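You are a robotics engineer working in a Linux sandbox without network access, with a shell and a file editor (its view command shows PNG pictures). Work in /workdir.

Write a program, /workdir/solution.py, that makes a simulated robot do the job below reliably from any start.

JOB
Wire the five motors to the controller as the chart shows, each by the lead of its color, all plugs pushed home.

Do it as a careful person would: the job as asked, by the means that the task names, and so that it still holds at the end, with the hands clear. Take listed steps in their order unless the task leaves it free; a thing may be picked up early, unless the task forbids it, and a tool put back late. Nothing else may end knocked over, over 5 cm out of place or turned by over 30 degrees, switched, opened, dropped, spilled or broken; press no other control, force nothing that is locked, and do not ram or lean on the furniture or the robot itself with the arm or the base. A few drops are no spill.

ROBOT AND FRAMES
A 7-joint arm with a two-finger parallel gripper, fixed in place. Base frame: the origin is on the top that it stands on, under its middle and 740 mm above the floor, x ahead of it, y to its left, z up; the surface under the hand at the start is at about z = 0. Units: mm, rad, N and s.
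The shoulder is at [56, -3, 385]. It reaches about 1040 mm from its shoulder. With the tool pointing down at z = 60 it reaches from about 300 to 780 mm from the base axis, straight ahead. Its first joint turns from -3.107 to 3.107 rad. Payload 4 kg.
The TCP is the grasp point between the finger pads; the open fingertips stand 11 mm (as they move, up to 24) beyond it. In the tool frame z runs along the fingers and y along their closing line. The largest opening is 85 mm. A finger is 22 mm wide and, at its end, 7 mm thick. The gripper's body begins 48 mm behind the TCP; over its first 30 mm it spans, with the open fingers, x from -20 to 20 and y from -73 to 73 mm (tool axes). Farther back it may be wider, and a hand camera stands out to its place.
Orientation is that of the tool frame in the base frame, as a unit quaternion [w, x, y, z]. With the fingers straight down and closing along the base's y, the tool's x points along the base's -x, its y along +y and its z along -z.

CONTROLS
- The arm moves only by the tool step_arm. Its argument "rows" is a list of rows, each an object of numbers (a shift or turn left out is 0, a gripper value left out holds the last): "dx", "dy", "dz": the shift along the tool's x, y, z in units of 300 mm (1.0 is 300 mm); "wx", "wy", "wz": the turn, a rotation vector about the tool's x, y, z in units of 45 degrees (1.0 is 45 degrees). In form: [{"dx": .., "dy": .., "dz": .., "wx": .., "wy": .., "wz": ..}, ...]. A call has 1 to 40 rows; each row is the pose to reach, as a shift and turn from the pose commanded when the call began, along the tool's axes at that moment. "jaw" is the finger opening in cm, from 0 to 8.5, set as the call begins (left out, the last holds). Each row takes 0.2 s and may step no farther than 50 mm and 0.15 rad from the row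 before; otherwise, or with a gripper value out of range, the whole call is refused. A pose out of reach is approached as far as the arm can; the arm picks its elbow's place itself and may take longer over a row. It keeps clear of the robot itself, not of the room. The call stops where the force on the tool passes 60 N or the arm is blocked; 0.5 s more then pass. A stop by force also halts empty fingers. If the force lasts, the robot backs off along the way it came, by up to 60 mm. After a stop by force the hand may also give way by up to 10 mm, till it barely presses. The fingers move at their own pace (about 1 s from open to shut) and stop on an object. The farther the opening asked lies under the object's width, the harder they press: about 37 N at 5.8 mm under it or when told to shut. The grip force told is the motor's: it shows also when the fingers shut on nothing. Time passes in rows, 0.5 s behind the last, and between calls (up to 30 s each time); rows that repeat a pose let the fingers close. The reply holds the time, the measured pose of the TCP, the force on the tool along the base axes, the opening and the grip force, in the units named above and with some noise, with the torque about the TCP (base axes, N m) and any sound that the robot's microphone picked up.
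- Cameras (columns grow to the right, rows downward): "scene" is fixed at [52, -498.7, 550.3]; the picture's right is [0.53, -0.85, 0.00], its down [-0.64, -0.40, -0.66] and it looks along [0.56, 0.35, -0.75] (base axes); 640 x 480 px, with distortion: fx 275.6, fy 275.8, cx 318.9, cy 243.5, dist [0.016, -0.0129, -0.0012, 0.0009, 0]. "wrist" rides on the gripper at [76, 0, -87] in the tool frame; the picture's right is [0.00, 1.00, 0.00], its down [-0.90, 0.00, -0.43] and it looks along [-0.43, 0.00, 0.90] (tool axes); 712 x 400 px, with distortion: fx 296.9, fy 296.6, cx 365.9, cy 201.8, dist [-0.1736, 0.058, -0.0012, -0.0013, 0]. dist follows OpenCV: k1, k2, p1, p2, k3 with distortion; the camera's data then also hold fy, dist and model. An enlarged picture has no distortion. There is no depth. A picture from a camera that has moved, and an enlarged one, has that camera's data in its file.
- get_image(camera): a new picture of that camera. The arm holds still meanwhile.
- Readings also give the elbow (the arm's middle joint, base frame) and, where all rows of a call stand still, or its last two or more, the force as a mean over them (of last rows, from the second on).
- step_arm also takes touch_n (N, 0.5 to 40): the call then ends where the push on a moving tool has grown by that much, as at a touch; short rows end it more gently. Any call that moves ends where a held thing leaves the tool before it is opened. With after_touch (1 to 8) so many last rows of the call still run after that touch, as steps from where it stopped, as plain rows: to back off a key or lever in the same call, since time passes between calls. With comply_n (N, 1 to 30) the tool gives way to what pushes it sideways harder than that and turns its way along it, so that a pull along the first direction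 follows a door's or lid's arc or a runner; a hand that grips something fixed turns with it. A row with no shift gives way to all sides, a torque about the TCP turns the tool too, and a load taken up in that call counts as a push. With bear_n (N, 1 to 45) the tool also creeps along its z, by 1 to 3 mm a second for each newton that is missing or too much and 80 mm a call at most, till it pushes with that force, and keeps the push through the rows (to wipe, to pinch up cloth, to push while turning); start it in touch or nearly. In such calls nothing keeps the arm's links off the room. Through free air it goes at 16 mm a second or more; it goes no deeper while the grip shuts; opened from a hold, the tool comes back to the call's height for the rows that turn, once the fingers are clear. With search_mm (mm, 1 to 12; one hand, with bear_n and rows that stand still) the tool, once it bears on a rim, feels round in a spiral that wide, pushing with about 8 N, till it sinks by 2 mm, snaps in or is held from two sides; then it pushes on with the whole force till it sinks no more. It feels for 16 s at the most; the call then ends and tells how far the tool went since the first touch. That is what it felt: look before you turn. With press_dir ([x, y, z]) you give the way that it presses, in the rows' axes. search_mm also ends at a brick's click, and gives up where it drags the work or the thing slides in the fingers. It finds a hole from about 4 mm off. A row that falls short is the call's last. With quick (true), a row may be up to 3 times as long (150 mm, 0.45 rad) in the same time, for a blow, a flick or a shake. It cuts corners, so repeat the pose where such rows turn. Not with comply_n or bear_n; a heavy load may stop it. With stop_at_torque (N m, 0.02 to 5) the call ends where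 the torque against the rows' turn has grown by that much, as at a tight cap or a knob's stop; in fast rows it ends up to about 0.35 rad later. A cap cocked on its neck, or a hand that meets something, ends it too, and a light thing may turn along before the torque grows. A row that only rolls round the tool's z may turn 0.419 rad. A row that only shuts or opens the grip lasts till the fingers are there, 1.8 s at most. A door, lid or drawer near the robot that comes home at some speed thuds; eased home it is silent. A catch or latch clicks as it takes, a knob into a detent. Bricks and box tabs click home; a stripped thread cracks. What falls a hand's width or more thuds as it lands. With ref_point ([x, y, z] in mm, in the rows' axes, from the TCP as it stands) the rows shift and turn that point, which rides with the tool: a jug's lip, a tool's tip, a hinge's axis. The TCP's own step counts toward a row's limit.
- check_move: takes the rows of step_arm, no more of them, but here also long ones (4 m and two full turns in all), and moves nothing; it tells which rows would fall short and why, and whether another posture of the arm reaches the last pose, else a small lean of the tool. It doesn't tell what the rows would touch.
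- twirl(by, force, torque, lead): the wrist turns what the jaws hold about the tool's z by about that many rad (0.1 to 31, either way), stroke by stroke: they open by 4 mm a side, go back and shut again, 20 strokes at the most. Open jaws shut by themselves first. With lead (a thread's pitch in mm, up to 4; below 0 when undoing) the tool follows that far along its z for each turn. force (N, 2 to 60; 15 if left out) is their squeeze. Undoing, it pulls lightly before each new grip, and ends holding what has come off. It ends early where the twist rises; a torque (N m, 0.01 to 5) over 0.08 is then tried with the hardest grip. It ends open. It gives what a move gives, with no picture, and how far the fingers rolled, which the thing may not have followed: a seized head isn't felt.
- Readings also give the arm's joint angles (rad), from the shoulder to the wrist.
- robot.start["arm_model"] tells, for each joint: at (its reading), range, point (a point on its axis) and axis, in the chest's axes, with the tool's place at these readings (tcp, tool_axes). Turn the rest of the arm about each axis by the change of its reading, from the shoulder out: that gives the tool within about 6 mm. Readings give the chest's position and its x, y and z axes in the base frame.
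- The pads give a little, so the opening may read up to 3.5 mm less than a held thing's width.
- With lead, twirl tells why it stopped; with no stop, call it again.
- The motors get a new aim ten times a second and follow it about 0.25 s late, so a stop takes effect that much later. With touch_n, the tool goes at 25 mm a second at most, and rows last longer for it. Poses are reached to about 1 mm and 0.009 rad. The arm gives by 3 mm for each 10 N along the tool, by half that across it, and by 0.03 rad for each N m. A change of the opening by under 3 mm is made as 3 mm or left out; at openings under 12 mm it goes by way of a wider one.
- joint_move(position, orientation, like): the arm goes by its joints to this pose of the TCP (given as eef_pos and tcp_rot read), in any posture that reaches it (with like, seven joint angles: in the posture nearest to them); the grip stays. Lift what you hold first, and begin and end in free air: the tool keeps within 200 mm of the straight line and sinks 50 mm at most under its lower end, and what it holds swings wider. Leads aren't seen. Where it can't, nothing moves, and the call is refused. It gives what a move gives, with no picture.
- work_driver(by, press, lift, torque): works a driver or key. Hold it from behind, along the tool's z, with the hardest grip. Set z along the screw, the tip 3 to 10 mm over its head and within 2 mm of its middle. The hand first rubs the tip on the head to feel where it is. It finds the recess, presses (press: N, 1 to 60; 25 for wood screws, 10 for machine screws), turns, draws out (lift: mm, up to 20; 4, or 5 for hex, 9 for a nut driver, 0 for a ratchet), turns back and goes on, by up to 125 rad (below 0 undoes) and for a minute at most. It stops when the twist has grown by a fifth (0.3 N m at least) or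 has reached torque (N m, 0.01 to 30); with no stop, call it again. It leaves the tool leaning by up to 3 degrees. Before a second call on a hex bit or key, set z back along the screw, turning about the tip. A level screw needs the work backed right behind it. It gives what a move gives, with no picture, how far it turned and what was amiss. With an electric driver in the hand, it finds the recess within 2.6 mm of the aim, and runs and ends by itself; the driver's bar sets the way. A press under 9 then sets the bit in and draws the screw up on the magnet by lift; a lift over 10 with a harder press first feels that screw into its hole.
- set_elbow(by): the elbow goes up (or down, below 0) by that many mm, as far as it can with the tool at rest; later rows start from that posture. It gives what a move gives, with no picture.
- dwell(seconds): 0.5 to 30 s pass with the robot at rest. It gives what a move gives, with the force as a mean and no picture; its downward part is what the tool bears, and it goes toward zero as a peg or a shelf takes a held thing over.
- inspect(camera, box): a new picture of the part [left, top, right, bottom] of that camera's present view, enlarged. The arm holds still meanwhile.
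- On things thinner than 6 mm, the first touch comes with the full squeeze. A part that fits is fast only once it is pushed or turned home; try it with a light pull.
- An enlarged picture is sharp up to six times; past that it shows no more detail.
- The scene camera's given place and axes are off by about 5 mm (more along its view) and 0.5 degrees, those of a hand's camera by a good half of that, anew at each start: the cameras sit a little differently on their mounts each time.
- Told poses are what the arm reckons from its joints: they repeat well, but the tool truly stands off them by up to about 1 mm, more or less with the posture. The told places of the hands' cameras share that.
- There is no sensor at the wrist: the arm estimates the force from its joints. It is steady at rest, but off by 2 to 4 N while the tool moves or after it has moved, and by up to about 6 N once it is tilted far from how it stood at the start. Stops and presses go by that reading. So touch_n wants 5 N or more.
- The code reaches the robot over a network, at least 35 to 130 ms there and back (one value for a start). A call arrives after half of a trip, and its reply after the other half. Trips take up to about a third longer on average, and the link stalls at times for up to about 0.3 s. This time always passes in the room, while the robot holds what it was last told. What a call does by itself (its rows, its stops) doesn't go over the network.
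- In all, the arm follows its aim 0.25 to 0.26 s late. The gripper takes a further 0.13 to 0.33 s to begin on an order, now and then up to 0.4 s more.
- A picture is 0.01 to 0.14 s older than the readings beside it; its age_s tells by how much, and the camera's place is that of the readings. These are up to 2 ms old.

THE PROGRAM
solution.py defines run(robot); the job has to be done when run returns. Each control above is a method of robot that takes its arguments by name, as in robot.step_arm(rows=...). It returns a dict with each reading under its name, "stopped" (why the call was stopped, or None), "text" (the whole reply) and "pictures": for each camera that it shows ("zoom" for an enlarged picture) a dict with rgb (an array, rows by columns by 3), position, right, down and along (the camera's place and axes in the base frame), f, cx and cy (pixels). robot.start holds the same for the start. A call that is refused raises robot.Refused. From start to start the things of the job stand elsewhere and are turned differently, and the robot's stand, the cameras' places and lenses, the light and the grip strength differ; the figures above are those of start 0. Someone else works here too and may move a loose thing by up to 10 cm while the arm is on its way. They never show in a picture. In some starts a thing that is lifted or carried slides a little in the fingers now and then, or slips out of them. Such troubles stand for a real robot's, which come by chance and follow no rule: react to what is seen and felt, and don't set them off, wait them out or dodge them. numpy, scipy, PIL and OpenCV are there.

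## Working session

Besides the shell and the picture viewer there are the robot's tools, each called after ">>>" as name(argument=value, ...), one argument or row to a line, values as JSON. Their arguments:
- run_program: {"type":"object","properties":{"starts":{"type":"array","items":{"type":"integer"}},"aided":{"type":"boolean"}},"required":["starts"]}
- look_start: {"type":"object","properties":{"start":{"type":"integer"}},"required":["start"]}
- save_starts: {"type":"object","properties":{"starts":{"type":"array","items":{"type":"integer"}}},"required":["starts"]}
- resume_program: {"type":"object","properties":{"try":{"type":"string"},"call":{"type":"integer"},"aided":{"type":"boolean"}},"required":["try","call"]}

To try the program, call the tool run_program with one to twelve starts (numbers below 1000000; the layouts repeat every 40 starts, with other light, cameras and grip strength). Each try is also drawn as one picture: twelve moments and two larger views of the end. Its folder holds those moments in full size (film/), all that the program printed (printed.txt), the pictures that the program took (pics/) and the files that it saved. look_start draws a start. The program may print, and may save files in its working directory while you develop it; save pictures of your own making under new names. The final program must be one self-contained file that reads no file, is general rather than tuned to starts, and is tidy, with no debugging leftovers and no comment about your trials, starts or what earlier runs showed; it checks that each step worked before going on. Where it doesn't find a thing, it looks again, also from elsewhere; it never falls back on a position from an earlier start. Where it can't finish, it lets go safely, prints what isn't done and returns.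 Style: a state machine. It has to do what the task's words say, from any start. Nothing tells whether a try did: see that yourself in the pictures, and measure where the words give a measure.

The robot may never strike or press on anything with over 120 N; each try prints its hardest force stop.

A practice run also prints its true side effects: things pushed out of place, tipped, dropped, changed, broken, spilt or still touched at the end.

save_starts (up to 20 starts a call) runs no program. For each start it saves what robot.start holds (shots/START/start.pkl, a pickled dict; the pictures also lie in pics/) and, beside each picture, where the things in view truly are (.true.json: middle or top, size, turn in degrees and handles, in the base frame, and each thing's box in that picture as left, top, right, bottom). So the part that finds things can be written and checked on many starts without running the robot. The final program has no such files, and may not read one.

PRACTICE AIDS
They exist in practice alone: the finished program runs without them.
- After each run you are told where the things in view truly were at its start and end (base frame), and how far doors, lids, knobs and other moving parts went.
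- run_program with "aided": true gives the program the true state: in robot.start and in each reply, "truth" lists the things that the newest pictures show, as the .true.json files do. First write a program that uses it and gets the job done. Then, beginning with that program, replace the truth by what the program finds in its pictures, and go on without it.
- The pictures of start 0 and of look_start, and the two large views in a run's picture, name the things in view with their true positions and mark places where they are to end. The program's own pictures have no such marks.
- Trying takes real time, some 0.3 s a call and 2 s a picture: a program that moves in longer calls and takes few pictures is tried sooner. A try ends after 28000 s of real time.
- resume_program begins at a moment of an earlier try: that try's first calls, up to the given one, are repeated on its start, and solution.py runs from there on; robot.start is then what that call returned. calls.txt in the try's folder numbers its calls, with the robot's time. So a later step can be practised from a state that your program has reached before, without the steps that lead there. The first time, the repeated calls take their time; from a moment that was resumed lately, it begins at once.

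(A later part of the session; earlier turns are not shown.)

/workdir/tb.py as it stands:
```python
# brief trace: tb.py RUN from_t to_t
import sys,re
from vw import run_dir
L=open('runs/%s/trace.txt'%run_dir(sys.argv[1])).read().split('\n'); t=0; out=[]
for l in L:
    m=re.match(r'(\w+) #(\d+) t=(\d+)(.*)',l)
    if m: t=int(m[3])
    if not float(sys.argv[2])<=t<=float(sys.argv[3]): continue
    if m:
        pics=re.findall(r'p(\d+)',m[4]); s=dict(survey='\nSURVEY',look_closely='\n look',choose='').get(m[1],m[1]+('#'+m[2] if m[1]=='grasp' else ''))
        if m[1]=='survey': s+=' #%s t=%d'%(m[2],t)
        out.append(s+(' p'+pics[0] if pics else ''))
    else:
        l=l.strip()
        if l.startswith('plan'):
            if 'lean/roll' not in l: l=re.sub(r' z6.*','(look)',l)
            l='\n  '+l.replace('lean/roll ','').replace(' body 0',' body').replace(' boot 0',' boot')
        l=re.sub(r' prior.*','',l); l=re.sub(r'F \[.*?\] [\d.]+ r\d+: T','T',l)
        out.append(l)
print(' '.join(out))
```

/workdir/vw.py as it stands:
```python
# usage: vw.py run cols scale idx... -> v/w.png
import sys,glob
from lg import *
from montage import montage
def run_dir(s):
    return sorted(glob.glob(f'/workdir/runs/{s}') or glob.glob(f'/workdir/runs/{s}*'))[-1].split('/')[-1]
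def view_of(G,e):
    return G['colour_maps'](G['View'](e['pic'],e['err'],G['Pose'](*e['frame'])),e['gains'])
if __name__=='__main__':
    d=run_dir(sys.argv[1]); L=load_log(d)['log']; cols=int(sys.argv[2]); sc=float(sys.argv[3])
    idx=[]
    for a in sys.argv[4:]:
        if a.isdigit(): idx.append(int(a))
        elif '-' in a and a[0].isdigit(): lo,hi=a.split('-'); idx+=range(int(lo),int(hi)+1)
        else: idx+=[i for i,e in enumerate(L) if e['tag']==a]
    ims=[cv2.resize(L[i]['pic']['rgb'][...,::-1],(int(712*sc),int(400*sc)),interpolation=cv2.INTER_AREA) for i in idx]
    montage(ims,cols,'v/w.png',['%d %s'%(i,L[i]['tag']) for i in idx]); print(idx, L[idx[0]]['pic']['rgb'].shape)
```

>>> run_program(
  starts=[127,120,129,1074,1062,1027,1090,1030,1055,1009],
)

```text
start 127: the program ran to its end; ended at 923 s after 515 calls; force stops 0; side effects: none; picture: runs/040_start127/film.png
truly, at the start (base frame, mm): red motor lead middle [669.0, -238.0, 4.0]; red plug middle [676.0, -145.0, 6.0], turned -23.0 degrees; red plug middle [732.0, -167.0, 7.0], turned -23.0 degrees; green motor lead middle [450.0, -249.0, 3.0]; green plug middle [399.0, -171.0, 6.0], turned 14.0 degrees; green plug middle [456.0, -156.0, 6.0], turned 15.0 degrees; blue motor lead middle [700.0, -161.0, 3.0]; blue plug middle [714.0, -68.0, 6.0], turned -27.0 degrees; blue plug middle [768.0, -96.0, 6.0], turned -27.0 degrees; yellow motor lead middle [245.0, -173.0, 3.0]; yellow plug middle [245.0, -79.0, 6.0], turned -18.0 degrees; yellow plug middle [302.0, -98.0, 6.0], turned -18.0 degrees; orange motor lead middle [521.0, -148.0, 3.0]; orange plug middle [454.0, -81.0, 6.0], turned 28.0 degrees; orange plug middle [508.0, -55.0, 6.0], turned 26.0 degrees
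truly, at the end (base frame, mm): red motor lead middle [377.0, -140.0, 18.0]; red plug middle [311.0, -59.0, 35.0], turned 2.0 degrees; red plug middle [444.0, -48.0, 34.0], turned 0.0 degrees; green motor lead middle [431.0, -140.0, 15.0]; green plug middle [375.0, -59.0, 34.0], turned 0.0 degrees; green plug middle [482.0, -48.0, 34.0], turned 0.0 degrees; blue motor lead middle [585.0, -139.0, 16.0]; blue plug middle [520.0, -48.0, 34.0], turned 0.0 degrees; blue plug middle [665.0, -59.0, 34.0], turned 0.0 degrees; yellow motor lead middle [636.0, -138.0, 21.0]; yellow plug middle [558.0, -48.0, 34.0], turned 1.0 degrees; yellow plug middle [730.0, -59.0, 34.0], turned -1.0 degrees; orange motor lead middle [671.0, -130.0, 18.0]; orange plug middle [595.0, -49.0, 35.0], turned -2.0 degrees; orange plug middle [793.0, -60.0, 34.0], turned -5.0 degrees; wiring chart middle [523.0, 229.0, 133.0], turned 11.0 degrees
o4^ oM oM o9b g6 g1++v g1 b7^ b2 y8^ y3!lif y3 rC r5b^ r0 | seated 10 snapped 10 gaps 0.5..2.0 cpu 110 elbow 441 J2 short 0

start 120: the program ran to its end; ended at 1182 s after 665 calls; force stops 0; side effects: none; picture: runs/040_start120/film.png
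truly, at the start (base frame, mm): red motor lead middle [297.0, -508.0, 3.0]; red plug middle [371.0, -451.0, 6.0], turned -71.0 degrees; red plug middle [391.0, -507.0, 6.0], turned -71.0 degrees; green motor lead middle [193.0, -339.0, 9.0]; green plug middle [201.0, -241.0, 6.0], turned -22.0 degrees; green plug middle [257.0, -263.0, 6.0], turned -22.0 degrees; blue motor lead middle [386.0, -654.0, 3.0]; blue plug middle [466.0, -606.0, 6.0], turned -77.0 degrees; blue plug middle [479.0, -664.0, 6.0], turned -77.0 degrees; yellow motor lead middle [44.0, -238.0, 3.0]; yellow plug middle [94.0, -159.0, 6.0], turned -51.0 degrees; yellow plug middle [132.0, -205.0, 6.0], turned -51.0 degrees; orange motor lead middle [165.0, -398.0, 3.0]; orange plug middle [239.0, -341.0, 6.0], turned -71.0 degrees; orange plug middle [259.0, -398.0, 6.0], turned -71.0 degrees; wiring chart middle [536.0, -257.0, 133.0], turned -52.0 degrees
truly, at the end (base frame, mm): red motor lead middle [183.0, -301.0, 19.0]; red plug middle [178.0, -190.0, 34.0], turned -45.0 degrees; red plug middle [280.0, -277.0, 34.0], turned -45.0 degrees; green motor lead middle [202.0, -337.0, 20.0]; green plug middle [224.0, -236.0, 34.0], turned -45.0 degrees; green plug middle [307.0, -304.0, 34.0], turned -45.0 degrees; blue motor lead middle [317.0, -443.0, 17.0]; blue plug middle [334.0, -331.0, 34.0], turned -44.0 degrees; blue plug middle [429.0, -441.0, 34.0], turned -45.0 degrees; yellow motor lead middle [352.0, -476.0, 18.0]; yellow plug middle [361.0, -358.0, 34.0], turned -44.0 degrees; yellow plug middle [475.0, -487.0, 34.0], turned -46.0 degrees; orange motor lead middle [386.0, -496.0, 24.0]; orange plug middle [388.0, -385.0, 34.0], turned -44.0 degrees; orange plug middle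 [521.0, -533.0, 34.0], turned -45.0 degrees; wiring chart middle [536.0, -257.0, 133.0], turned -52.0 degrees
o9^ o4 g1 g6 r5^!car y8^ yB! y3 b2^ b7b r5^!lif POP P4 oB! o4^U POP oC o9 rC r0^ rB r5 P6 | seated 10 snapped 10 gaps 0.2..1.1 cpu 123 elbow 431 J3 short 0

start 129: the program ran to its end; ended at 898 s after 471 calls; force stops 0; side effects: none; picture: runs/040_start129/film.png
truly, at the start (base frame, mm): red motor lead middle [671.0, -118.0, 9.0]; red plug middle [682.0, -20.0, 6.0], turned -24.0 degrees; red plug middle [737.0, -45.0, 6.0], turned -24.0 degrees; green motor lead middle [484.0, -131.0, 3.0]; green plug middle [414.0, -69.0, 6.0], turned 30.0 degrees; green plug middle [465.0, -39.0, 6.0], turned 30.0 degrees; blue motor lead middle [922.0, -185.0, 3.0]; blue plug middle [888.0, -97.0, 6.0], turned 2.0 degrees; blue plug middle [948.0, -95.0, 6.0], turned 2.0 degrees; yellow motor lead middle [360.0, -102.0, 3.0]; yellow plug middle [338.0, -14.0, 6.0], turned 4.0 degrees; yellow plug middle [398.0, -11.0, 6.0], turned 4.0 degrees; orange motor lead middle [648.0, -176.0, 3.0]; orange plug middle [590.0, -102.0, 6.0], turned 19.0 degrees; orange plug middle [647.0, -82.0, 6.0], turned 19.0 degrees
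truly, at the end (base frame, mm): red motor lead middle [430.0, -95.0, 18.0]; red plug middle [360.0, -9.0, 34.0], turned 1.0 degrees; red plug middle [494.0, 2.0, 34.0], turned -1.0 degrees; green motor lead middle [481.0, -90.0, 15.0]; green plug middle [425.0, -9.0, 34.0], turned 0.0 degrees; green plug middle [532.0, 2.0, 34.0], turned 0.0 degrees; blue motor lead middle [642.0, -89.0, 17.0]; blue plug middle [570.0, 2.0, 35.0], turned 0.0 degrees; blue plug middle [715.0, -9.0, 34.0], turned -1.0 degrees; yellow motor lead middle [681.0, -87.0, 14.0]; yellow plug middle [608.0, 2.0, 34.0], turned 1.0 degrees; yellow plug middle [779.0, -9.0, 34.0], turned -1.0 degrees; orange motor lead middle [741.0, -81.0, 13.0]; orange plug middle [646.0, 2.0, 34.0], turned 1.0 degrees; orange plug middle [845.0, -9.0, 34.0], turned 0.0 degrees
g1^ g6 r5^ r0 o4^ o9b yB y8b^ y3 bH b7^ b2+ | seated 10 snapped 10 gaps 0.0..1.0 cpu 99 elbow 323 J6 short 0

start 1074: the program ran to its end; ended at 732 s after 419 calls; force stops 0; side effects: none; picture: runs/040_start1074/film.png
truly, at the start (base frame, mm): red motor lead middle [681.0, -268.0, 4.0]; red plug middle [682.0, -175.0, 6.0], turned -19.0 degrees; red plug middle [741.0, -193.0, 6.0], turned -22.0 degrees; green motor lead middle [355.0, -243.0, 3.0]; green plug middle [330.0, -152.0, 6.0], turned -3.0 degrees; green plug middle [389.0, -155.0, 6.0], turned -3.0 degrees; blue motor lead middle [920.0, -184.0, 3.0]; blue plug middle [864.0, -109.0, 6.0], turned 18.0 degrees; blue plug middle [921.0, -91.0, 6.0], turned 18.0 degrees; yellow motor lead middle [191.0, -302.0, 3.0]; yellow plug middle [223.0, -214.0, 6.0], turned -39.0 degrees; yellow plug middle [270.0, -251.0, 6.0], turned -39.0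 degrees; orange motor lead middle [598.0, -230.0, 3.0]; orange plug middle [538.0, -158.0, 6.0], turned 21.0 degrees; orange plug middle [594.0, -136.0, 6.0], turned 22.0 degrees; wiring chart middle [655.0, 182.0, 133.0], turned -10.0 degrees
truly, at the end (base frame, mm): red motor lead middle [379.0, -190.0, 17.0]; red plug middle [310.0, -109.0, 34.0], turned 0.0 degrees; red plug middle [444.0, -98.0, 34.0], turned 0.0 degrees; green motor lead middle [429.0, -190.0, 15.0]; green plug middle [375.0, -109.0, 34.0], turned 0.0 degrees; green plug middle [482.0, -98.0, 34.0], turned -1.0 degrees; blue motor lead middle [589.0, -190.0, 18.0]; blue plug middle [665.0, -109.0, 34.0], turned 180.0 degrees; blue plug middle [520.0, -98.0, 34.0], turned 180.0 degrees; yellow motor lead middle [642.0, -186.0, 14.0]; yellow plug middle [558.0, -98.0, 34.0], turned 1.0 degrees; yellow plug middle [730.0, -109.0, 34.0], turned -1.0 degrees; orange motor lead middle [691.0, -182.0, 14.0]; orange plug middle [596.0, -98.0, 34.0], turned 2.0 degrees; orange plug middle [795.0, -109.0, 34.0], turned 0.0 degrees; wiring chart middle [655.0, 182.0, 133.0], turned -10.0 degrees
g1 g6 r0^ r5 o4^ o9b y8^ y3 bH b7^ b2 | seated 10 snapped 10 gaps -0.0..0.9 cpu 76 elbow 330 J2 short 0

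start 1062: the program ran to its end; ended at 644 s after 342 calls; force stops 0; side effects: none; picture: runs/040_start1062/film.png
truly, at the start (base frame, mm): red motor lead middle [618.0, -147.0, 3.0]; red plug middle [624.0, -54.0, 6.0], turned -22.0 degrees; red plug middle [680.0, -76.0, 6.0], turned -22.0 degrees; green motor lead middle [394.0, -167.0, 3.0]; green plug middle [415.0, -75.0, 6.0], turned -32.0 degrees; green plug middle [466.0, -107.0, 6.0], turned -32.0 degrees; blue motor lead middle [862.0, -240.0, 3.0]; blue plug middle [829.0, -152.0, 6.0], turned 2.0 degrees; blue plug middle [889.0, -150.0, 6.0], turned 2.0 degrees; yellow motor lead middle [237.0, -197.0, 3.0]; yellow plug middle [239.0, -103.0, 6.0], turned -20.0 degrees; yellow plug middle [296.0, -124.0, 6.0], turned -20.0 degrees; orange motor lead middle [573.0, -233.0, 3.0]; orange plug middle [535.0, -147.0, 6.0], turned 6.0 degrees; orange plug middle [595.0, -143.0, 7.0], turned 5.0 degrees; wiring chart middle [600.0, 238.0, 133.0], turned -7.0 degrees
truly, at the end (base frame, mm): red motor lead middle [380.0, -140.0, 16.0]; red plug middle [310.0, -59.0, 34.0], turned 1.0 degrees; red plug middle [444.0, -48.0, 34.0], turned 0.0 degrees; green motor lead middle [430.0, -140.0, 16.0]; green plug middle [375.0, -59.0, 34.0], turned 1.0 degrees; green plug middle [482.0, -48.0, 34.0], turned -1.0 degrees; blue motor lead middle [589.0, -138.0, 15.0]; blue plug middle [520.0, -48.0, 34.0], turned 1.0 degrees; blue plug middle [665.0, -59.0, 34.0], turned 0.0 degrees; yellow motor lead middle [640.0, -136.0, 14.0]; yellow plug middle [558.0, -48.0, 34.0], turned 1.0 degrees; yellow plug middle [730.0, -59.0, 34.0], turned -1.0 degrees; orange motor lead middle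 [690.0, -131.0, 14.0]; orange plug middle [596.0, -48.0, 34.0], turned 1.0 degrees; orange plug middle [795.0, -59.0, 34.0], turned 0.0 degrees; wiring chart middle [600.0, 238.0, 133.0], turned -7.0 degrees
g6 g1 r0^ r5b o4^ o9b y3^ y8 b2b^ b7 | seated 10 snapped 10 gaps 0.9..1.5 cpu 64 elbow 418 J1 short 0

start 1027: the program ran to its end; ended at 687 s after 370 calls; force stops 0; side effects: none; picture: runs/040_start1027/film.png
truly, at the start (base frame, mm): red motor lead middle [719.0, -325.0, 4.0]; red plug middle [709.0, -231.0, 6.0], turned -13.0 degrees; red plug middle [768.0, -244.0, 6.0], turned -12.0 degrees; green motor lead middle [502.0, -252.0, 4.0]; green plug middle [440.0, -179.0, 6.0], turned 22.0 degrees; green plug middle [496.0, -161.0, 6.0], turned 23.0 degrees; blue motor lead middle [822.0, -352.0, -3.0]; blue plug middle [834.0, -259.0, 6.0], turned -26.0 degrees; blue plug middle [888.0, -285.0, 6.0], turned -26.0 degrees; yellow motor lead middle [313.0, -212.0, 3.0]; yellow plug middle [307.0, -118.0, 6.0], turned -15.0 degrees; yellow plug middle [365.0, -134.0, 6.0], turned -15.0 degrees; orange motor lead middle [599.0, -222.0, 4.0]; orange plug middle [592.0, -130.0, 6.0], turned -15.0 degrees; orange plug middle [650.0, -143.0, 6.0], turned -13.0 degrees
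truly, at the end (base frame, mm): red motor lead middle [428.0, -190.0, 17.0]; red plug middle [360.0, -109.0, 34.0], turned 1.0 degrees; red plug middle [494.0, -98.0, 34.0], turned -1.0 degrees; green motor lead middle [482.0, -190.0, 16.0]; green plug middle [425.0, -109.0, 34.0], turned 1.0 degrees; green plug middle [532.0, -98.0, 34.0], turned 0.0 degrees; blue motor lead middle [642.0, -188.0, 16.0]; blue plug middle [570.0, -98.0, 34.0], turned 0.0 degrees; blue plug middle [715.0, -109.0, 34.0], turned 0.0 degrees; yellow motor lead middle [689.0, -186.0, 14.0]; yellow plug middle [608.0, -98.0, 34.0], turned 0.0 degrees; yellow plug middle [779.0, -109.0, 34.0], turned -3.0 degrees; orange motor lead middle [742.0, -181.0, 13.0]; orange plug middle [646.0, -98.0, 34.0], turned 1.0 degrees; orange plug middle [845.0, -109.0, 34.0], turned 0.0 degrees; wiring chart middle [552.0, 197.0, 133.0], turned -1.0 degrees
g6 g1 r5^ r0 o4^ o9b y3^ y8b bC b7^ b2 | seated 10 snapped 10 gaps 0.4..1.2 cpu 68 elbow 373 J2 short 0

start 1090: the program ran to its end; ended at 718 s after 395 calls; force stops 0; side effects: none; picture: runs/040_start1090/film.png
truly, at the start (base frame, mm): red motor lead middle [761.0, -171.0, 3.0]; red plug middle [713.0, -90.0, 6.0], turned 12.0 degrees; red plug middle [772.0, -77.0, 6.0], turned 12.0 degrees; green motor lead middle [322.0, -170.0, 4.0]; green plug middle [331.0, -77.0, 6.0], turned -24.0 degrees; green plug middle [386.0, -101.0, 6.0], turned -23.0 degrees; blue motor lead middle [891.0, -188.0, 3.0]; blue plug middle [825.0, -121.0, 6.0], turned 25.0 degrees; blue plug middle [879.0, -95.0, 6.0], turned 25.0 degrees; yellow motor lead middle [223.0, -154.0, 4.0]; yellow plug middle [165.0, -80.0, 6.0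], turned 20.0 degrees; yellow plug middle [221.0, -60.0, 6.0], turned 19.0 degrees; orange motor lead middle [525.0, -210.0, 3.0]; orange plug middle [476.0, -130.0, 6.0], turned 13.0 degrees; orange plug middle [535.0, -117.0, 6.0], turned 13.0 degrees
truly, at the end (base frame, mm): red motor lead middle [378.0, -143.0, 29.0]; red plug middle [310.0, -59.0, 34.0], turned 1.0 degrees; red plug middle [444.0, -48.0, 34.0], turned -1.0 degrees; green motor lead middle [430.0, -142.0, 23.0]; green plug middle [375.0, -59.0, 34.0], turned 0.0 degrees; green plug middle [482.0, -48.0, 34.0], turned -1.0 degrees; blue motor lead middle [589.0, -138.0, 15.0]; blue plug middle [520.0, -48.0, 34.0], turned 0.0 degrees; blue plug middle [665.0, -59.0, 34.0], turned 0.0 degrees; yellow motor lead middle [643.0, -136.0, 14.0]; yellow plug middle [558.0, -48.0, 34.0], turned 0.0 degrees; yellow plug middle [730.0, -59.0, 34.0], turned 0.0 degrees; orange motor lead middle [692.0, -132.0, 13.0]; orange plug middle [596.0, -48.0, 34.0], turned 1.0 degrees; orange plug middle [795.0, -59.0, 34.0], turned 0.0 degrees
g1 g6 r5^ r0b! r0 o4^ oB o9b y3^ y8 b2b^ b7 | seated 10 snapped 10 gaps 0.0..0.8 cpu 76 elbow 425 J4 short 0

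start 1030: the program ran to its end; ended at 662 s after 365 calls; force stops 0; side effects: none; picture: runs/040_start1030/film.png
truly, at the start (base frame, mm): red motor lead middle [456.0, -537.0, 4.0]; red plug middle [481.0, -446.0, 6.0], turned -34.0 degrees; red plug middle [531.0, -480.0, 7.0], turned -34.0 degrees; green motor lead middle [215.0, -346.0, 3.0]; green plug middle [254.0, -261.0, 6.0], turned -43.0 degrees; green plug middle [298.0, -302.0, 6.0], turned -43.0 degrees; blue motor lead middle [516.0, -596.0, 4.0]; blue plug middle [597.0, -549.0, 6.0], turned -78.0 degrees; blue plug middle [610.0, -607.0, 6.0], turned -78.0 degrees; yellow motor lead middle [137.0, -243.0, 3.0]; yellow plug middle [188.0, -165.0, 6.0], turned -52.0 degrees; yellow plug middle [225.0, -212.0, 6.0], turned -52.0 degrees; orange motor lead middle [349.0, -440.0, 3.0]; orange plug middle [344.0, -346.0, 6.0], turned -16.0 degrees; orange plug middle [402.0, -362.0, 6.0], turned -16.0 degrees
truly, at the end (base frame, mm): red motor lead middle [241.0, -297.0, 17.0]; red plug middle [249.0, -191.0, 35.0], turned -43.0 degrees; red plug middle [351.0, -277.0, 34.0], turned -45.0 degrees; green motor lead middle [276.0, -333.0, 15.0]; green plug middle [294.0, -236.0, 34.0], turned -45.0 degrees; green plug middle [378.0, -304.0, 34.0], turned -45.0 degrees; blue motor lead middle [388.0, -443.0, 15.0]; blue plug middle [405.0, -331.0, 34.0], turned -44.0 degrees; blue plug middle [500.0, -441.0, 34.0], turned -45.0 degrees; yellow motor lead middle [428.0, -479.0, 16.0]; yellow plug middle [432.0, -358.0, 34.0], turned -45.0 degrees; yellow plug middle [546.0, -487.0, 34.0], turned -45.0 degrees; orange motor lead middle [466.0, -513.0, 15.0]; orange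 plug middle [459.0, -385.0, 34.0], turned -44.0 degrees; orange plug middle [591.0, -532.0, 34.0], turned -47.0 degrees; wiring chart middle [654.0, -178.0, 133.0], turned -64.0 degrees
g6 g1 r0^ r5b o9b^ o4 b7^ b2 y3^ y8 | seated 10 snapped 10 gaps 0.3..1.0 cpu 76 elbow 395 J3 short 0

start 1055: the program ran to its end; ended at 638 s after 369 calls; force stops 0; side effects: none; picture: runs/040_start1055/film.png
truly, at the start (base frame, mm): red motor lead middle [684.0, -189.0, 0.0]; red plug middle [693.0, -95.0, 6.0], turned -24.0 degrees; red plug middle [748.0, -120.0, 6.0], turned -24.0 degrees; green motor lead middle [474.0, -116.0, 3.0]; green plug middle [443.0, -28.0, 6.0], turned 0.0 degrees; green plug middle [503.0, -27.0, 6.0], turned 0.0 degrees; blue motor lead middle [877.0, -56.0, 3.0]; blue plug middle [822.0, 20.0, 6.0], turned 17.0 degrees; blue plug middle [879.0, 38.0, 6.0], turned 17.0 degrees; yellow motor lead middle [343.0, -184.0, 1.0]; yellow plug middle [297.0, -102.0, 6.0], turned 11.0 degrees; yellow plug middle [356.0, -91.0, 6.0], turned 11.0 degrees; orange motor lead middle [654.0, -51.0, 3.0]; orange plug middle [595.0, 9.0, 6.0], turned 38.0 degrees; orange plug middle [642.0, 46.0, 6.0], turned 38.0 degrees; wiring chart middle [510.0, 301.0, 133.0], turned 8.0 degrees
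truly, at the end (base frame, mm): red motor lead middle [430.0, -40.0, 17.0]; red plug middle [360.0, 41.0, 34.0], turned 0.0 degrees; red plug middle [494.0, 52.0, 34.0], turned 0.0 degrees; green motor lead middle [480.0, -40.0, 16.0]; green plug middle [425.0, 41.0, 34.0], turned 0.0 degrees; green plug middle [532.0, 52.0, 34.0], turned -1.0 degrees; blue motor lead middle [633.0, -37.0, 19.0]; blue plug middle [715.0, 41.0, 34.0], turned 180.0 degrees; blue plug middle [570.0, 52.0, 34.0], turned -179.0 degrees; yellow motor lead middle [690.0, -36.0, 16.0]; yellow plug middle [608.0, 52.0, 34.0], turned 1.0 degrees; yellow plug middle [779.0, 41.0, 35.0], turned -2.0 degrees; orange motor lead middle [737.0, -33.0, 17.0]; orange plug middle [646.0, 52.0, 34.0], turned 1.0 degrees; orange plug middle [845.0, 41.0, 34.0], turned -2.0 degrees; wiring chart middle [510.0, 301.0, 133.0], turned 8.0 degrees
g6 g1 r0^ r5 o4^ o9b y3^ y8b bC b2 b7 | seated 10 snapped 10 gaps 0.2..0.8 cpu 68 elbow 333 J3 short 0

start 1009: the program ran to its end; ended at 896 s after 481 calls; force stops 0; side effects: none; picture: runs/040_start1009/film.png
truly, at the start (base frame, mm): red motor lead middle [671.0, -118.0, 9.0]; red plug middle [682.0, -20.0, 6.0], turned -24.0 degrees; red plug middle [737.0, -45.0, 6.0], turned -24.0 degrees; green motor lead middle [484.0, -131.0, 3.0]; green plug middle [414.0, -69.0, 6.0], turned 30.0 degrees; green plug middle [465.0, -39.0, 6.0], turned 30.0 degrees; blue motor lead middle [922.0, -185.0, 3.0]; blue plug middle [888.0, -97.0, 6.0], turned 2.0 degrees; blue plug middle [948.0, -95.0, 6.0], turned 2.0 degrees; yellow motor lead middle [360.0, -102.0, 3.0]; yellow plug middle [338.0, -14.0, 6.0], turned 4.0 degrees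; yellow plug middle [398.0, -11.0, 6.0], turned 4.0 degrees; orange motor lead middle [648.0, -176.0, 3.0]; orange plug middle [590.0, -102.0, 6.0], turned 19.0 degrees; orange plug middle [647.0, -82.0, 6.0], turned 19.0 degrees; wiring chart middle [513.0, 301.0, 133.0], turned -9.0 degrees
truly, at the end (base frame, mm): red motor lead middle [431.0, -95.0, 19.0]; red plug middle [360.0, -9.0, 34.0], turned 1.0 degrees; red plug middle [494.0, 2.0, 34.0], turned -1.0 degrees; green motor lead middle [481.0, -90.0, 15.0]; green plug middle [425.0, -9.0, 34.0], turned 1.0 degrees; green plug middle [532.0, 2.0, 34.0], turned -1.0 degrees; blue motor lead middle [671.0, -29.0, 64.0]; blue plug middle [571.0, 2.0, 34.0], turned 1.0 degrees; blue plug middle [715.0, -9.0, 33.0], turned -180.0 degrees; yellow motor lead middle [682.0, -86.0, 14.0]; yellow plug middle [608.0, 2.0, 34.0], turned 1.0 degrees; yellow plug middle [780.0, -9.0, 34.0], turned 0.0 degrees; orange motor lead middle [733.0, -81.0, 14.0]; orange plug middle [646.0, 2.0, 34.0], turned 1.0 degrees; orange plug middle [845.0, -9.0, 34.0], turned -1.0 degrees
g1^ g6 r5^ r0 o4^ o9b yB y8b^ y3 bH b2^ b7~ P7 | seated 10 snapped 10 gaps 0.4..1.1 cpu 101 elbow 324 J5 short 0
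```

```bash
cd /workdir && python tb.py 040_start127 690 2000 | cut -c1-520; cat t_top.py | head -20; python -c "
import cv2; im=cv2.imread('runs/040_start127/film.png'); print(im.shape)"; ls runs/040_start127/film
```

```text
 
  plan y[38 -73]140 z7 p-4 r0 cov0 sock 3 body cost 0.4 [4 -0] tip 2 snag 0.0 reach 534 grasp#383 jaw 18.0 lift p106 held [-5.2 -0.0 20.1][0.1 8.1 -0.3] 0.94 18.0 carry line_up p107 held [-5.4 0.0 20.1][0.2 8.4 0.2] 0.94 18.0 socket [0.2 0.0 0.0] push press 13N/-5.9 16N/-1.6 31N/-0.0 snap 4N/-0.0 jaw 18.0 
SURVEY #400 t=720 p108 r[163 -47]60 r[131 -62]111  
  plan r[131 -62]111 z6 p-2 r2 cov0 sock 0 boot cost 18.8 end1 [-3 -11] tip 0 snag 1.3 reach 554 lay [-276 -149] 20 
 look p111 close 0.92 [130.1 -61.5 6.9]  
  plan r[163 -47]60(look) 
 look p114 close 0.93 [162.5 -46.9 6.2]  
  plan r[163 -47]59 z6 p0 r0 cov52 sock None cord 74 cost 23.0 end-1 [-0 0] tip 0 snag 0.0 reach 591 grasp#418 #422 [113.5 -98.1 24.3] T jaw 3.2 lift lay_down rest [-70 -159 2] hd 90 #425 [74.3 -112.0 87.2] T 
SURVEY #428 t=778 p117 r[108 -50]73 r[142 -58]80  
  plan r[142 -58]80 z6 p0 r-6 cov0 sock 0 body cost 13.9 end1 [8 -4] tip -0 snag 0.2 reach 592 lay [-276 -149] 20 
 look p120 close 0.84 [141.7 -57.3 5.4]  
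  plan r[108 -50]73 z6 p-2 r1 cov0 sock 5 boot cost 17.2 end-1 [-2 2] tip 0 snag 0.0 reach 584 lay [-80 -120] -139 
 look p123 close 0.98 [107.7 -49.4 6.3]  
  plan r[108 -49]71 z6 p0 r0 cov0 sock 5 boot cost 18.2 end-1 [-0 0] tip 0 snag 1.2 reach 572 lay [-80 -120] -139 grasp#446 #450 [99.7 -74.3 24.2] T jaw 7.7 lift p126 boot [0.0 0.0] 7.7 carry line_up p127 boot [0.0 0.0] 7.7 socket [-0.1 0.1 0.1] push press 22N/-6.9 24N/-6.8 21N/-1.6 snap 1N/-1.6 jaw 7.7 
SURVEY #466 t=858 p128 r[-79 -86]57  
  plan r[-79 -86]57 z6 p-2 r0 cov0 sock 0 body cost 0.4 [6 0] tip 0 snag 0.0 reach 394 
 look p131 close 0.99 [-79.3 -85.4 6.7]  
  plan r[-79 -85]57 z6 p0 r0 cov0 sock 0 body cost 0.2 [9 0] tip 0 snag 0.0 reach 392 grasp#478 #482 [-82.0 -91.9 25.3] T jaw 18.0 lift p134 held [-4.8 0.5 20.8][0.2 10.5 0.1] 0.94 18.0 carry line_up p135 held [-5.4 -0.0 20.7][0.2 10.4 0.0] 0.94 18.0 socket [0.1 0.2 0.3] push press 17N/-5.4 16N/0.2 snap 4N/0.3 jaw 18.0 
SURVEY #494 t=900 check_seat p136 gap 0 0.6 check_seat p137 gap 1 0.7 check_seat p138 gap 2 0.7 check_seat p139 gap 3 0.7 check_seat p140 gap 4 1.7 check_seat p141 gap 7 0.5 check_seat p142 gap 8 0.8 check_seat p143 gap 9 2.0 check_seat p144 gap 6 0.8 check_seat p145 gap 5 0.8 leave report
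# top-down mosaics of the surveys: t_top.py cols run:which ...
from vw import *
G=load_src('a','b','c')
def top(L,idx,k=1.0):
    xs,ys=np.meshgrid(np.arange(-340,400,1/k),np.arange(30,-290,-1/k)); pts=np.stack([xs,ys,0*xs+8],-1)
    out=np.zeros(xs.shape+(3,),np.uint8); best=np.full(xs.shape,1e9)
    for i in idx:
        e=L[i]; v=G['View'](e['pic'],e['err'],G['Pose'](*e['frame'])); px=v.project(pts)
        d=np.where(v.inside(px),np.linalg.norm(pts-v.pose.p,axis=-1),1e9)
        out=np.where((d<best)[...,None],G['sample'](v.rgb,px),out); best=np.minimum(best,d)
    return out[...,::-1].copy()
if __name__=='__main__':
    ims=[];lab=[]; k=float(sys.argv[2])
    for a in sys.argv[3:]:
        r,w=a.split(':'); L=load_log(run_dir(r))['log']; S=[i for i,e in enumerate(L) if e['tag']=='survey']; S=[S[i:i+3] for i in range(0,len(S),3)]
        for n in (range(len(S)) if w=='all' else map(int,w.split(','))): ims.append(top(L,S[n],k)); lab.append('%s %d p%d'%(r[4:],n,S[n][0]))
    montage(ims,int(sys.argv[1]),'v/w.png',lab)
(1000, 1280, 3)
00_0s.png
01_29s.png
02_87s.png
03_111s.png
04_170s.png
05_217s.png
06_306s.png
07_385s.png
08_532s.png
09_658s.png
10_863s.png
11_923s.png
```

```bash
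cd /workdir && python tb.py 040_start120 0 760 | grep -v "^ look" | cut -c1-330
```

```text
find_rig p0 agreeing 16 shoulder [-428.3 28.7 384.7] err [-0.1 1.0 -4.3] [-4.3 3.9 0.6] frame [342.9 -323.2 -0.1] -0.7843 align p6 agreeing 21 shoulder [-428.3 28.6 384.8] err [-0.1 1.0 -4.3] [-4.1 4.0 1.0] frame [342.9 -323.2 -0.2] -0.7846 read_chart p8 
SURVEY #25 t=33 p12 r[111 -71]63 r[165 -97]65 o[-6 -113]64 o[-59 -87]62 y[-231 -66]84 y[-291 -60]83 g[-103 -18]113 g[-157 -43]111 b[288 -114]58 b[339 -146]57  
  plan o[-6 -113]64 z6 p-1 r2 cov0 sock 9 body cost 22.6 end1 [-1 -0] tip 0 snag 0.0 reach 449 lay [115 -105] 42 
  plan o[-6 -113]63 z6 p0 r0 cov0 sock 9 body cost 22.4 end1 [-0 0] tip 0 snag 0.0 reach 448 lay [115 -105] 42 grasp#37 #41 [-6.9 -116.5 24.3] T jaw 18.1 lift p18 held [-4.1 -0.8 18.9][-0.3 -0.1 -0.5] 0.83 18.1 carry line_up p19 held [-4.0 -0.9 19.1][0.1 -0.8 -0.0] 0.93 18.1 socket [-0.1 -0.1 -0.1] push press 9N/-5.9 17N/-0.6 sn
SURVEY #55 t=99 p20 r[111 -71]63 r[166 -97]65 o[73 -136]159 y[-231 -66]84 y[-291 -60]84 g[-101 -21]109 g[-155 -44]112 b[339 -146]57 b[289 -114]59  
  plan o[73 -136]159 z6 p0 r-4 cov0 sock 4 body cost 0.5 [8 -2] tip 0 snag 0.1 reach 582 
  plan o[72 -137]161 z9 p3 r-1 cov0 sock 4 body cost 1.0 [21 0] tip 1 snag 0.3 reach 652 grasp#67 jaw 18.5 lift p26 held [-4.8 -0.2 22.9][-2.6 17.4 -0.1] 0.95 18.5 carry line_up p27 held [-6.1 -1.0 23.6][-3.1 16.7 0.1] 0.98 18.5 socket [-0.1 -0.0 0.0] push press 12N/-5.2 16N/-2.3 30N/0.5 snap 1N/0.6 jaw 18.5 
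SURVEY #84 t=148 p28 r[165 -97]64 r[112 -71]63 y[-231 -66]84 y[-291 -60]83 g[-101 -21]110 g[-156 -44]112 b[288 -114]58 b[339 -146]57  
  plan g[-101 -21]110 z6 p4 r-1 cov0 sock 1 body cost 14.8 end1 [13 -0] tip -0 snag 0.0 reach 378 
  plan g[-102 -21]110 z6 p0 r0 cov0 sock 1 body cost 14.8 end1 [17 0] tip 0 snag 0.0 reach 395 grasp#96 #100 [-98.1 -29.9 26.2] T jaw 18.1 lift p34 held [-3.6 -0.3 22.6][0.9 14.4 -0.1] 0.99 18.1 carry line_up p35 held [-4.2 -0.8 23.0][0.1 14.4 0.1] 1.00 18.1 socket [0.1 -0.1 -0.1] push press 13N/-5.3 23N/-5.5 23N/0.5 snap 0N/0.5
SURVEY #113 t=195 p36 r[165 -97]65 r[112 -71]63 y[-231 -66]84 y[-291 -60]84 g[-155 -44]111 b[288 -114]58 b[339 -146]57  
  plan g[-155 -44]111 z6 p0 r0 cov0 sock 6 body cost 0.1 [1 0] tip 0 snag 0.0 reach 291 
  plan g[-156 -43]112 z6 p0 r0 cov0 sock 6 body cost 0.0 [-0 0] tip 0 snag 0.0 reach 289 grasp#125 #129 [-154.5 -45.9 24.0] T jaw 18.1 lift p42 held [-3.6 -0.5 18.8][-0.1 -0.3 0.1] 1.00 18.1 carry line_up p43 held [-4.0 -0.8 19.2][0.1 -0.6 0.1] 0.87 18.1 socket [0.0 -0.1 -0.1] push press 11N/-1.3 snap 2N/-1.0 jaw 18.1 
SURVEY #140 t=237 p44 r[165 -97]62 r[111 -71]63 y[-291 -60]84 y[-231 -66]84 b[288 -114]58 b[339 -146]57  
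  plan r[111 -71]63 z6 p0 r-1 cov0 sock 5 body cost 16.4 end-1 [17 -0] tip -0 snag 0.2 reach 534 lay [-80 -120] -139 
  plan r[165 -97]62 z6 p-5 r0 cov0 sock 0 body cost 16.4 end1 [3 -0] tip 0 snag 0.3 reach 603 lay [-276 -149] 20 
  plan r[112 -71]63 z6 p0 r0 cov25 sock 5 body cost 17.1 end-1 [17 0] tip 0 snag 0.0 reach 534 lay [-80 -120] -139 grasp#158 #162 [107.4 -79.5 26.1] T jaw 18.1 lift p53 held [-2.9 -1.1 22.6][0.1 16.5 -0.1] 0.79 18.1 carry #166 [92.4 -100.0 130.9] T lay_down rest [5 -70 6] hd 89 #167 [53.7 -87.0 109.5] T #168 [51.2 -88.9 31.1] T 
SURVEY #170 t=296 p54 JOINT [-1.49 0.68 -0.58 1.56 0.41 1.02 -1.56] -> [-1.13 0.60 0.01 1.57 -0.02 0.96 -1.21] r[76 -91]74 r[158 -97]60 y[-231 -66]84 y[-291 -59]84 b[288 -114]58 b[339 -146]57  
  plan y[-231 -66]84 z6 p0 r1 cov0 sock 8 body cost 17.1 end1 [18 0] tip 0 snag 0.0 reach 281 lay [40 -120] -9 
  plan y[-231 -66]84 z6 p0 r0 cov0 sock 8 body cost 17.4 end1 [9 0] tip 0 snag 0.0 reach 256 lay [40 -120] -9 grasp#183 #187 [-230.0 -73.3 25.1] T jaw 18.1 lift p60 held [-5.5 -0.9 21.2][-0.2 7.9 0.4] 1.00 18.1 carry line_up p61 held [-5.5 -0.9 21.8][0.2 7.6 0.2] 1.00 18.1 socket [-0.2 -0.1 -0.1] push press 10N/-6.4 18N/-3.4 28N
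SURVEY #202 t=369 p62 r[76 -91]74 r[158 -97]60 y[-42 -101]157 b[288 -114]58 b[339 -146]57  
  plan y[-42 -101]157 z6 p0 r0 cov0 sock 3 body cost 0.3 [9 -0] tip 0 snag 0.0 reach 467 
  plan y[-47 -104]139 z15 p-31 r-67 cov0 sock None boot cost 6.2 [-5 -24] tip 18 snag 0.2 reach 406 grasp#214 jaw 0.0 
SURVEY #221 t=400 p68 JOINT [-1.40 0.65 -0.43 1.56 0.31 1.00 -1.48] -> [-1.13 0.60 0.01 1.57 -0.01 0.96 -1.21] r[76 -91]74 r[158 -97]60 y[-48 -110]-178 b[288 -114]58 b[339 -146]57  
  plan y[-48 -110]-178 z6 p-4 r-3 cov0 sock 3 body cost 0.7 [4 -1] tip -0 snag 0.1 reach 436 
  plan y[-46 -112]178 z15 p-13 r-27 cov0 sock 3 body cost 1.6 [-6 -24] tip 2 snag 0.2 reach 457 grasp#234 jaw 18.5 lift p74 held [-1.6 0.4 23.9][3.9 6.8 -0.4] 0.93 18.5 carry line_up p75 held [-1.9 -0.7 24.4][4.0 6.3 0.1] 0.93 18.5 socket [-0.1 -0.0 -0.0] push press 14N/-5.7 20N/-4.3 23N/-0.1 snap 1N/0.0 jaw 18.5 
SURVEY #251 t=453 p76 r[76 -91]74 r[158 -97]60 b[288 -114]58 b[339 -146]57  
  plan r[76 -91]74 z6 p0 r1 cov0 sock 5 body cost 15.4 end-1 [17 -0] tip 4 snag 0.0 reach 527 lay [-40 -120] -170 
  plan b[288 -114]58 z6 p0 r-1 cov0 sock 2 body cost 20.0 end-1 [8 0] tip -0 snag 0.0 reach 716 lay [200 -149] 159 
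  plan b[288 -114]57 z6 p0 r0 cov0 sock 2 body cost 19.9 end-1 [9 0] tip 0 snag 0.0 reach 715 lay [200 -149] 159 grasp#269 #273 [284.6 -119.2 25.3] T jaw 18.1 lift p85 held [-3.5 -1.1 21.1][-0.2 8.5 -0.2] 0.87 18.1 carry line_up p86 held [-2.9 -0.7 21.3][-0.1 3.8 -0.0] 1.00 18.1 socket [-0.3 -0.1 -0.2] push press 13N/-5.4 14N/-0
SURVEY #287 t=529 p87 r[76 -91]74 r[158 -97]60 b[189 -150]7  
  plan b[189 -150]7 z6 p0 r-1 cov0 sock 7 body cost 0.8 [-1 -0] tip 4 snag 0.0 reach 645 
  plan b[189 -150]7 z6 p0 r0 cov0 sock 7 boot cost 2.6 [-0 17] tip -0 snag 0.5 reach 669 grasp#299 #303 [164.5 -159.9 27.0] T jaw 7.6 lift p93 boot [0.0 0.0] 7.6 carry line_up p94 boot [-0.0 0.3] 7.6 socket [-0.2 -0.1 -0.1] push press 13N/-6.1 21N/-5.7 26N/0.3 snap 2N/0.6 jaw 8.0 
SURVEY #317 t=579 p95 r[76 -91]74 r[158 -97]62  
  plan r[76 -91]74 z6 p0 r2 cov0 sock 5 body cost 15.5 end-1 [17 -0] tip 4 snag 0.0 reach 528 lay [-10 -149] 159 
  plan r[76 -90]74 z6 p0 r0 cov35 sock 5 body cost 21.6 end-1 [26 0] tip 4 snag 3.4 reach 567 lay [-10 -149] 159 grasp#329 jaw 18.9 lift #335 [70.5 -127.9 83.2] T lay_down rest [-85 -70 6] hd 89 #336 [47.3 -117.4 85.9] T heard: pop #337 [47.6 -116.2 33.4] T 
SURVEY #339 t=621 check_seat p101 gap 3 0.9 check_seat p102 gap 2 0.9 check_seat p103 gap 1 0.5 check_seat p104 gap 6 1.4 check_seat p105 gap 4 2.1 press_home press 7N/-1.6 15N/-0.2 28N/0.1 36N/0.0 36N/-0.0 36N/0.4 45N/0.0 1N/-0.2 jaw 10.1 check_seat p106 gap 4 0.8 check_seat p107 gap 7 0.7 check_seat p108 gap 8 0.8 check_seat p
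SURVEY #374 t=663 p111 r[157 -98]69 r[55 -95]83 o[214 -52]105  
  plan o[214 -52]105 z6 p0 r-4 cov11 sock 9 body cost 2.9 [0 -1] tip 4 snag 1.3 reach 645 
  plan o[214 -52]106 z6 p0 r0 cov89 sock None boot cost 5.8 [14 0] tip -0 snag 0.0 reach 700 grasp#386 #390 [223.5 -82.0 29.4] T jaw 0.0 
SURVEY #394 t=694 p117 r[157 -98]68 r[56 -95]85 o[215 -49]103  
  plan o[215 -49]103 z6 p1 r-3 cov6 sock 9 body cost 2.3 [2 -0] tip 3 snag 0.8 reach 655 
  plan o[76 -11]89 z34 p0 r0 cov0 sock 4 body cost 8.5 RESORT [9 0] tip 27 snag 0.0 reach 513 lay [276 -149] 159 
SURVEY #406 t=710 p123 r[157 -98]67 r[50 -93]89 o[215 -50]105  
  plan o[215 -50]105 z6 p2 r-1 cov16 sock 9 body cost 4.7 [2 0] tip 3 snag 3.3 reach 657 
  plan o[76 -11]89 z34 p0 r0 cov0 sock 4 body cost 8.5 RESORT [9 0] tip 27 snag 0.0 reach 513 lay [276 -149] 159 
SURVEY #418 t=729 p129 r[53 -95]87 r[157 -98]66 o[214 -49]106  
  plan o[214 -49]106 z6 p1 r2 cov0 sock 9 body cost 0.9 [1 -0] tip 4 snag 0.0 reach 653 
  plan o[76 -11]89 z34 p0 r0 cov0 sock 4 body cost 8.5 RESORT [9 0] tip 27 snag 0.0 reach 513 lay [276 -149] 159 grasp#430 jaw 18.1 unplug #437 [75.8 -68.1 53.0] F [0 1 1] 18.1  heard: pop
```

```bash
cd /workdir && python t_top.py 2 0.9 040_start120:0,4,5,9 040_start127:-4,-3,-2,-1
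```

```text
(no output)
```

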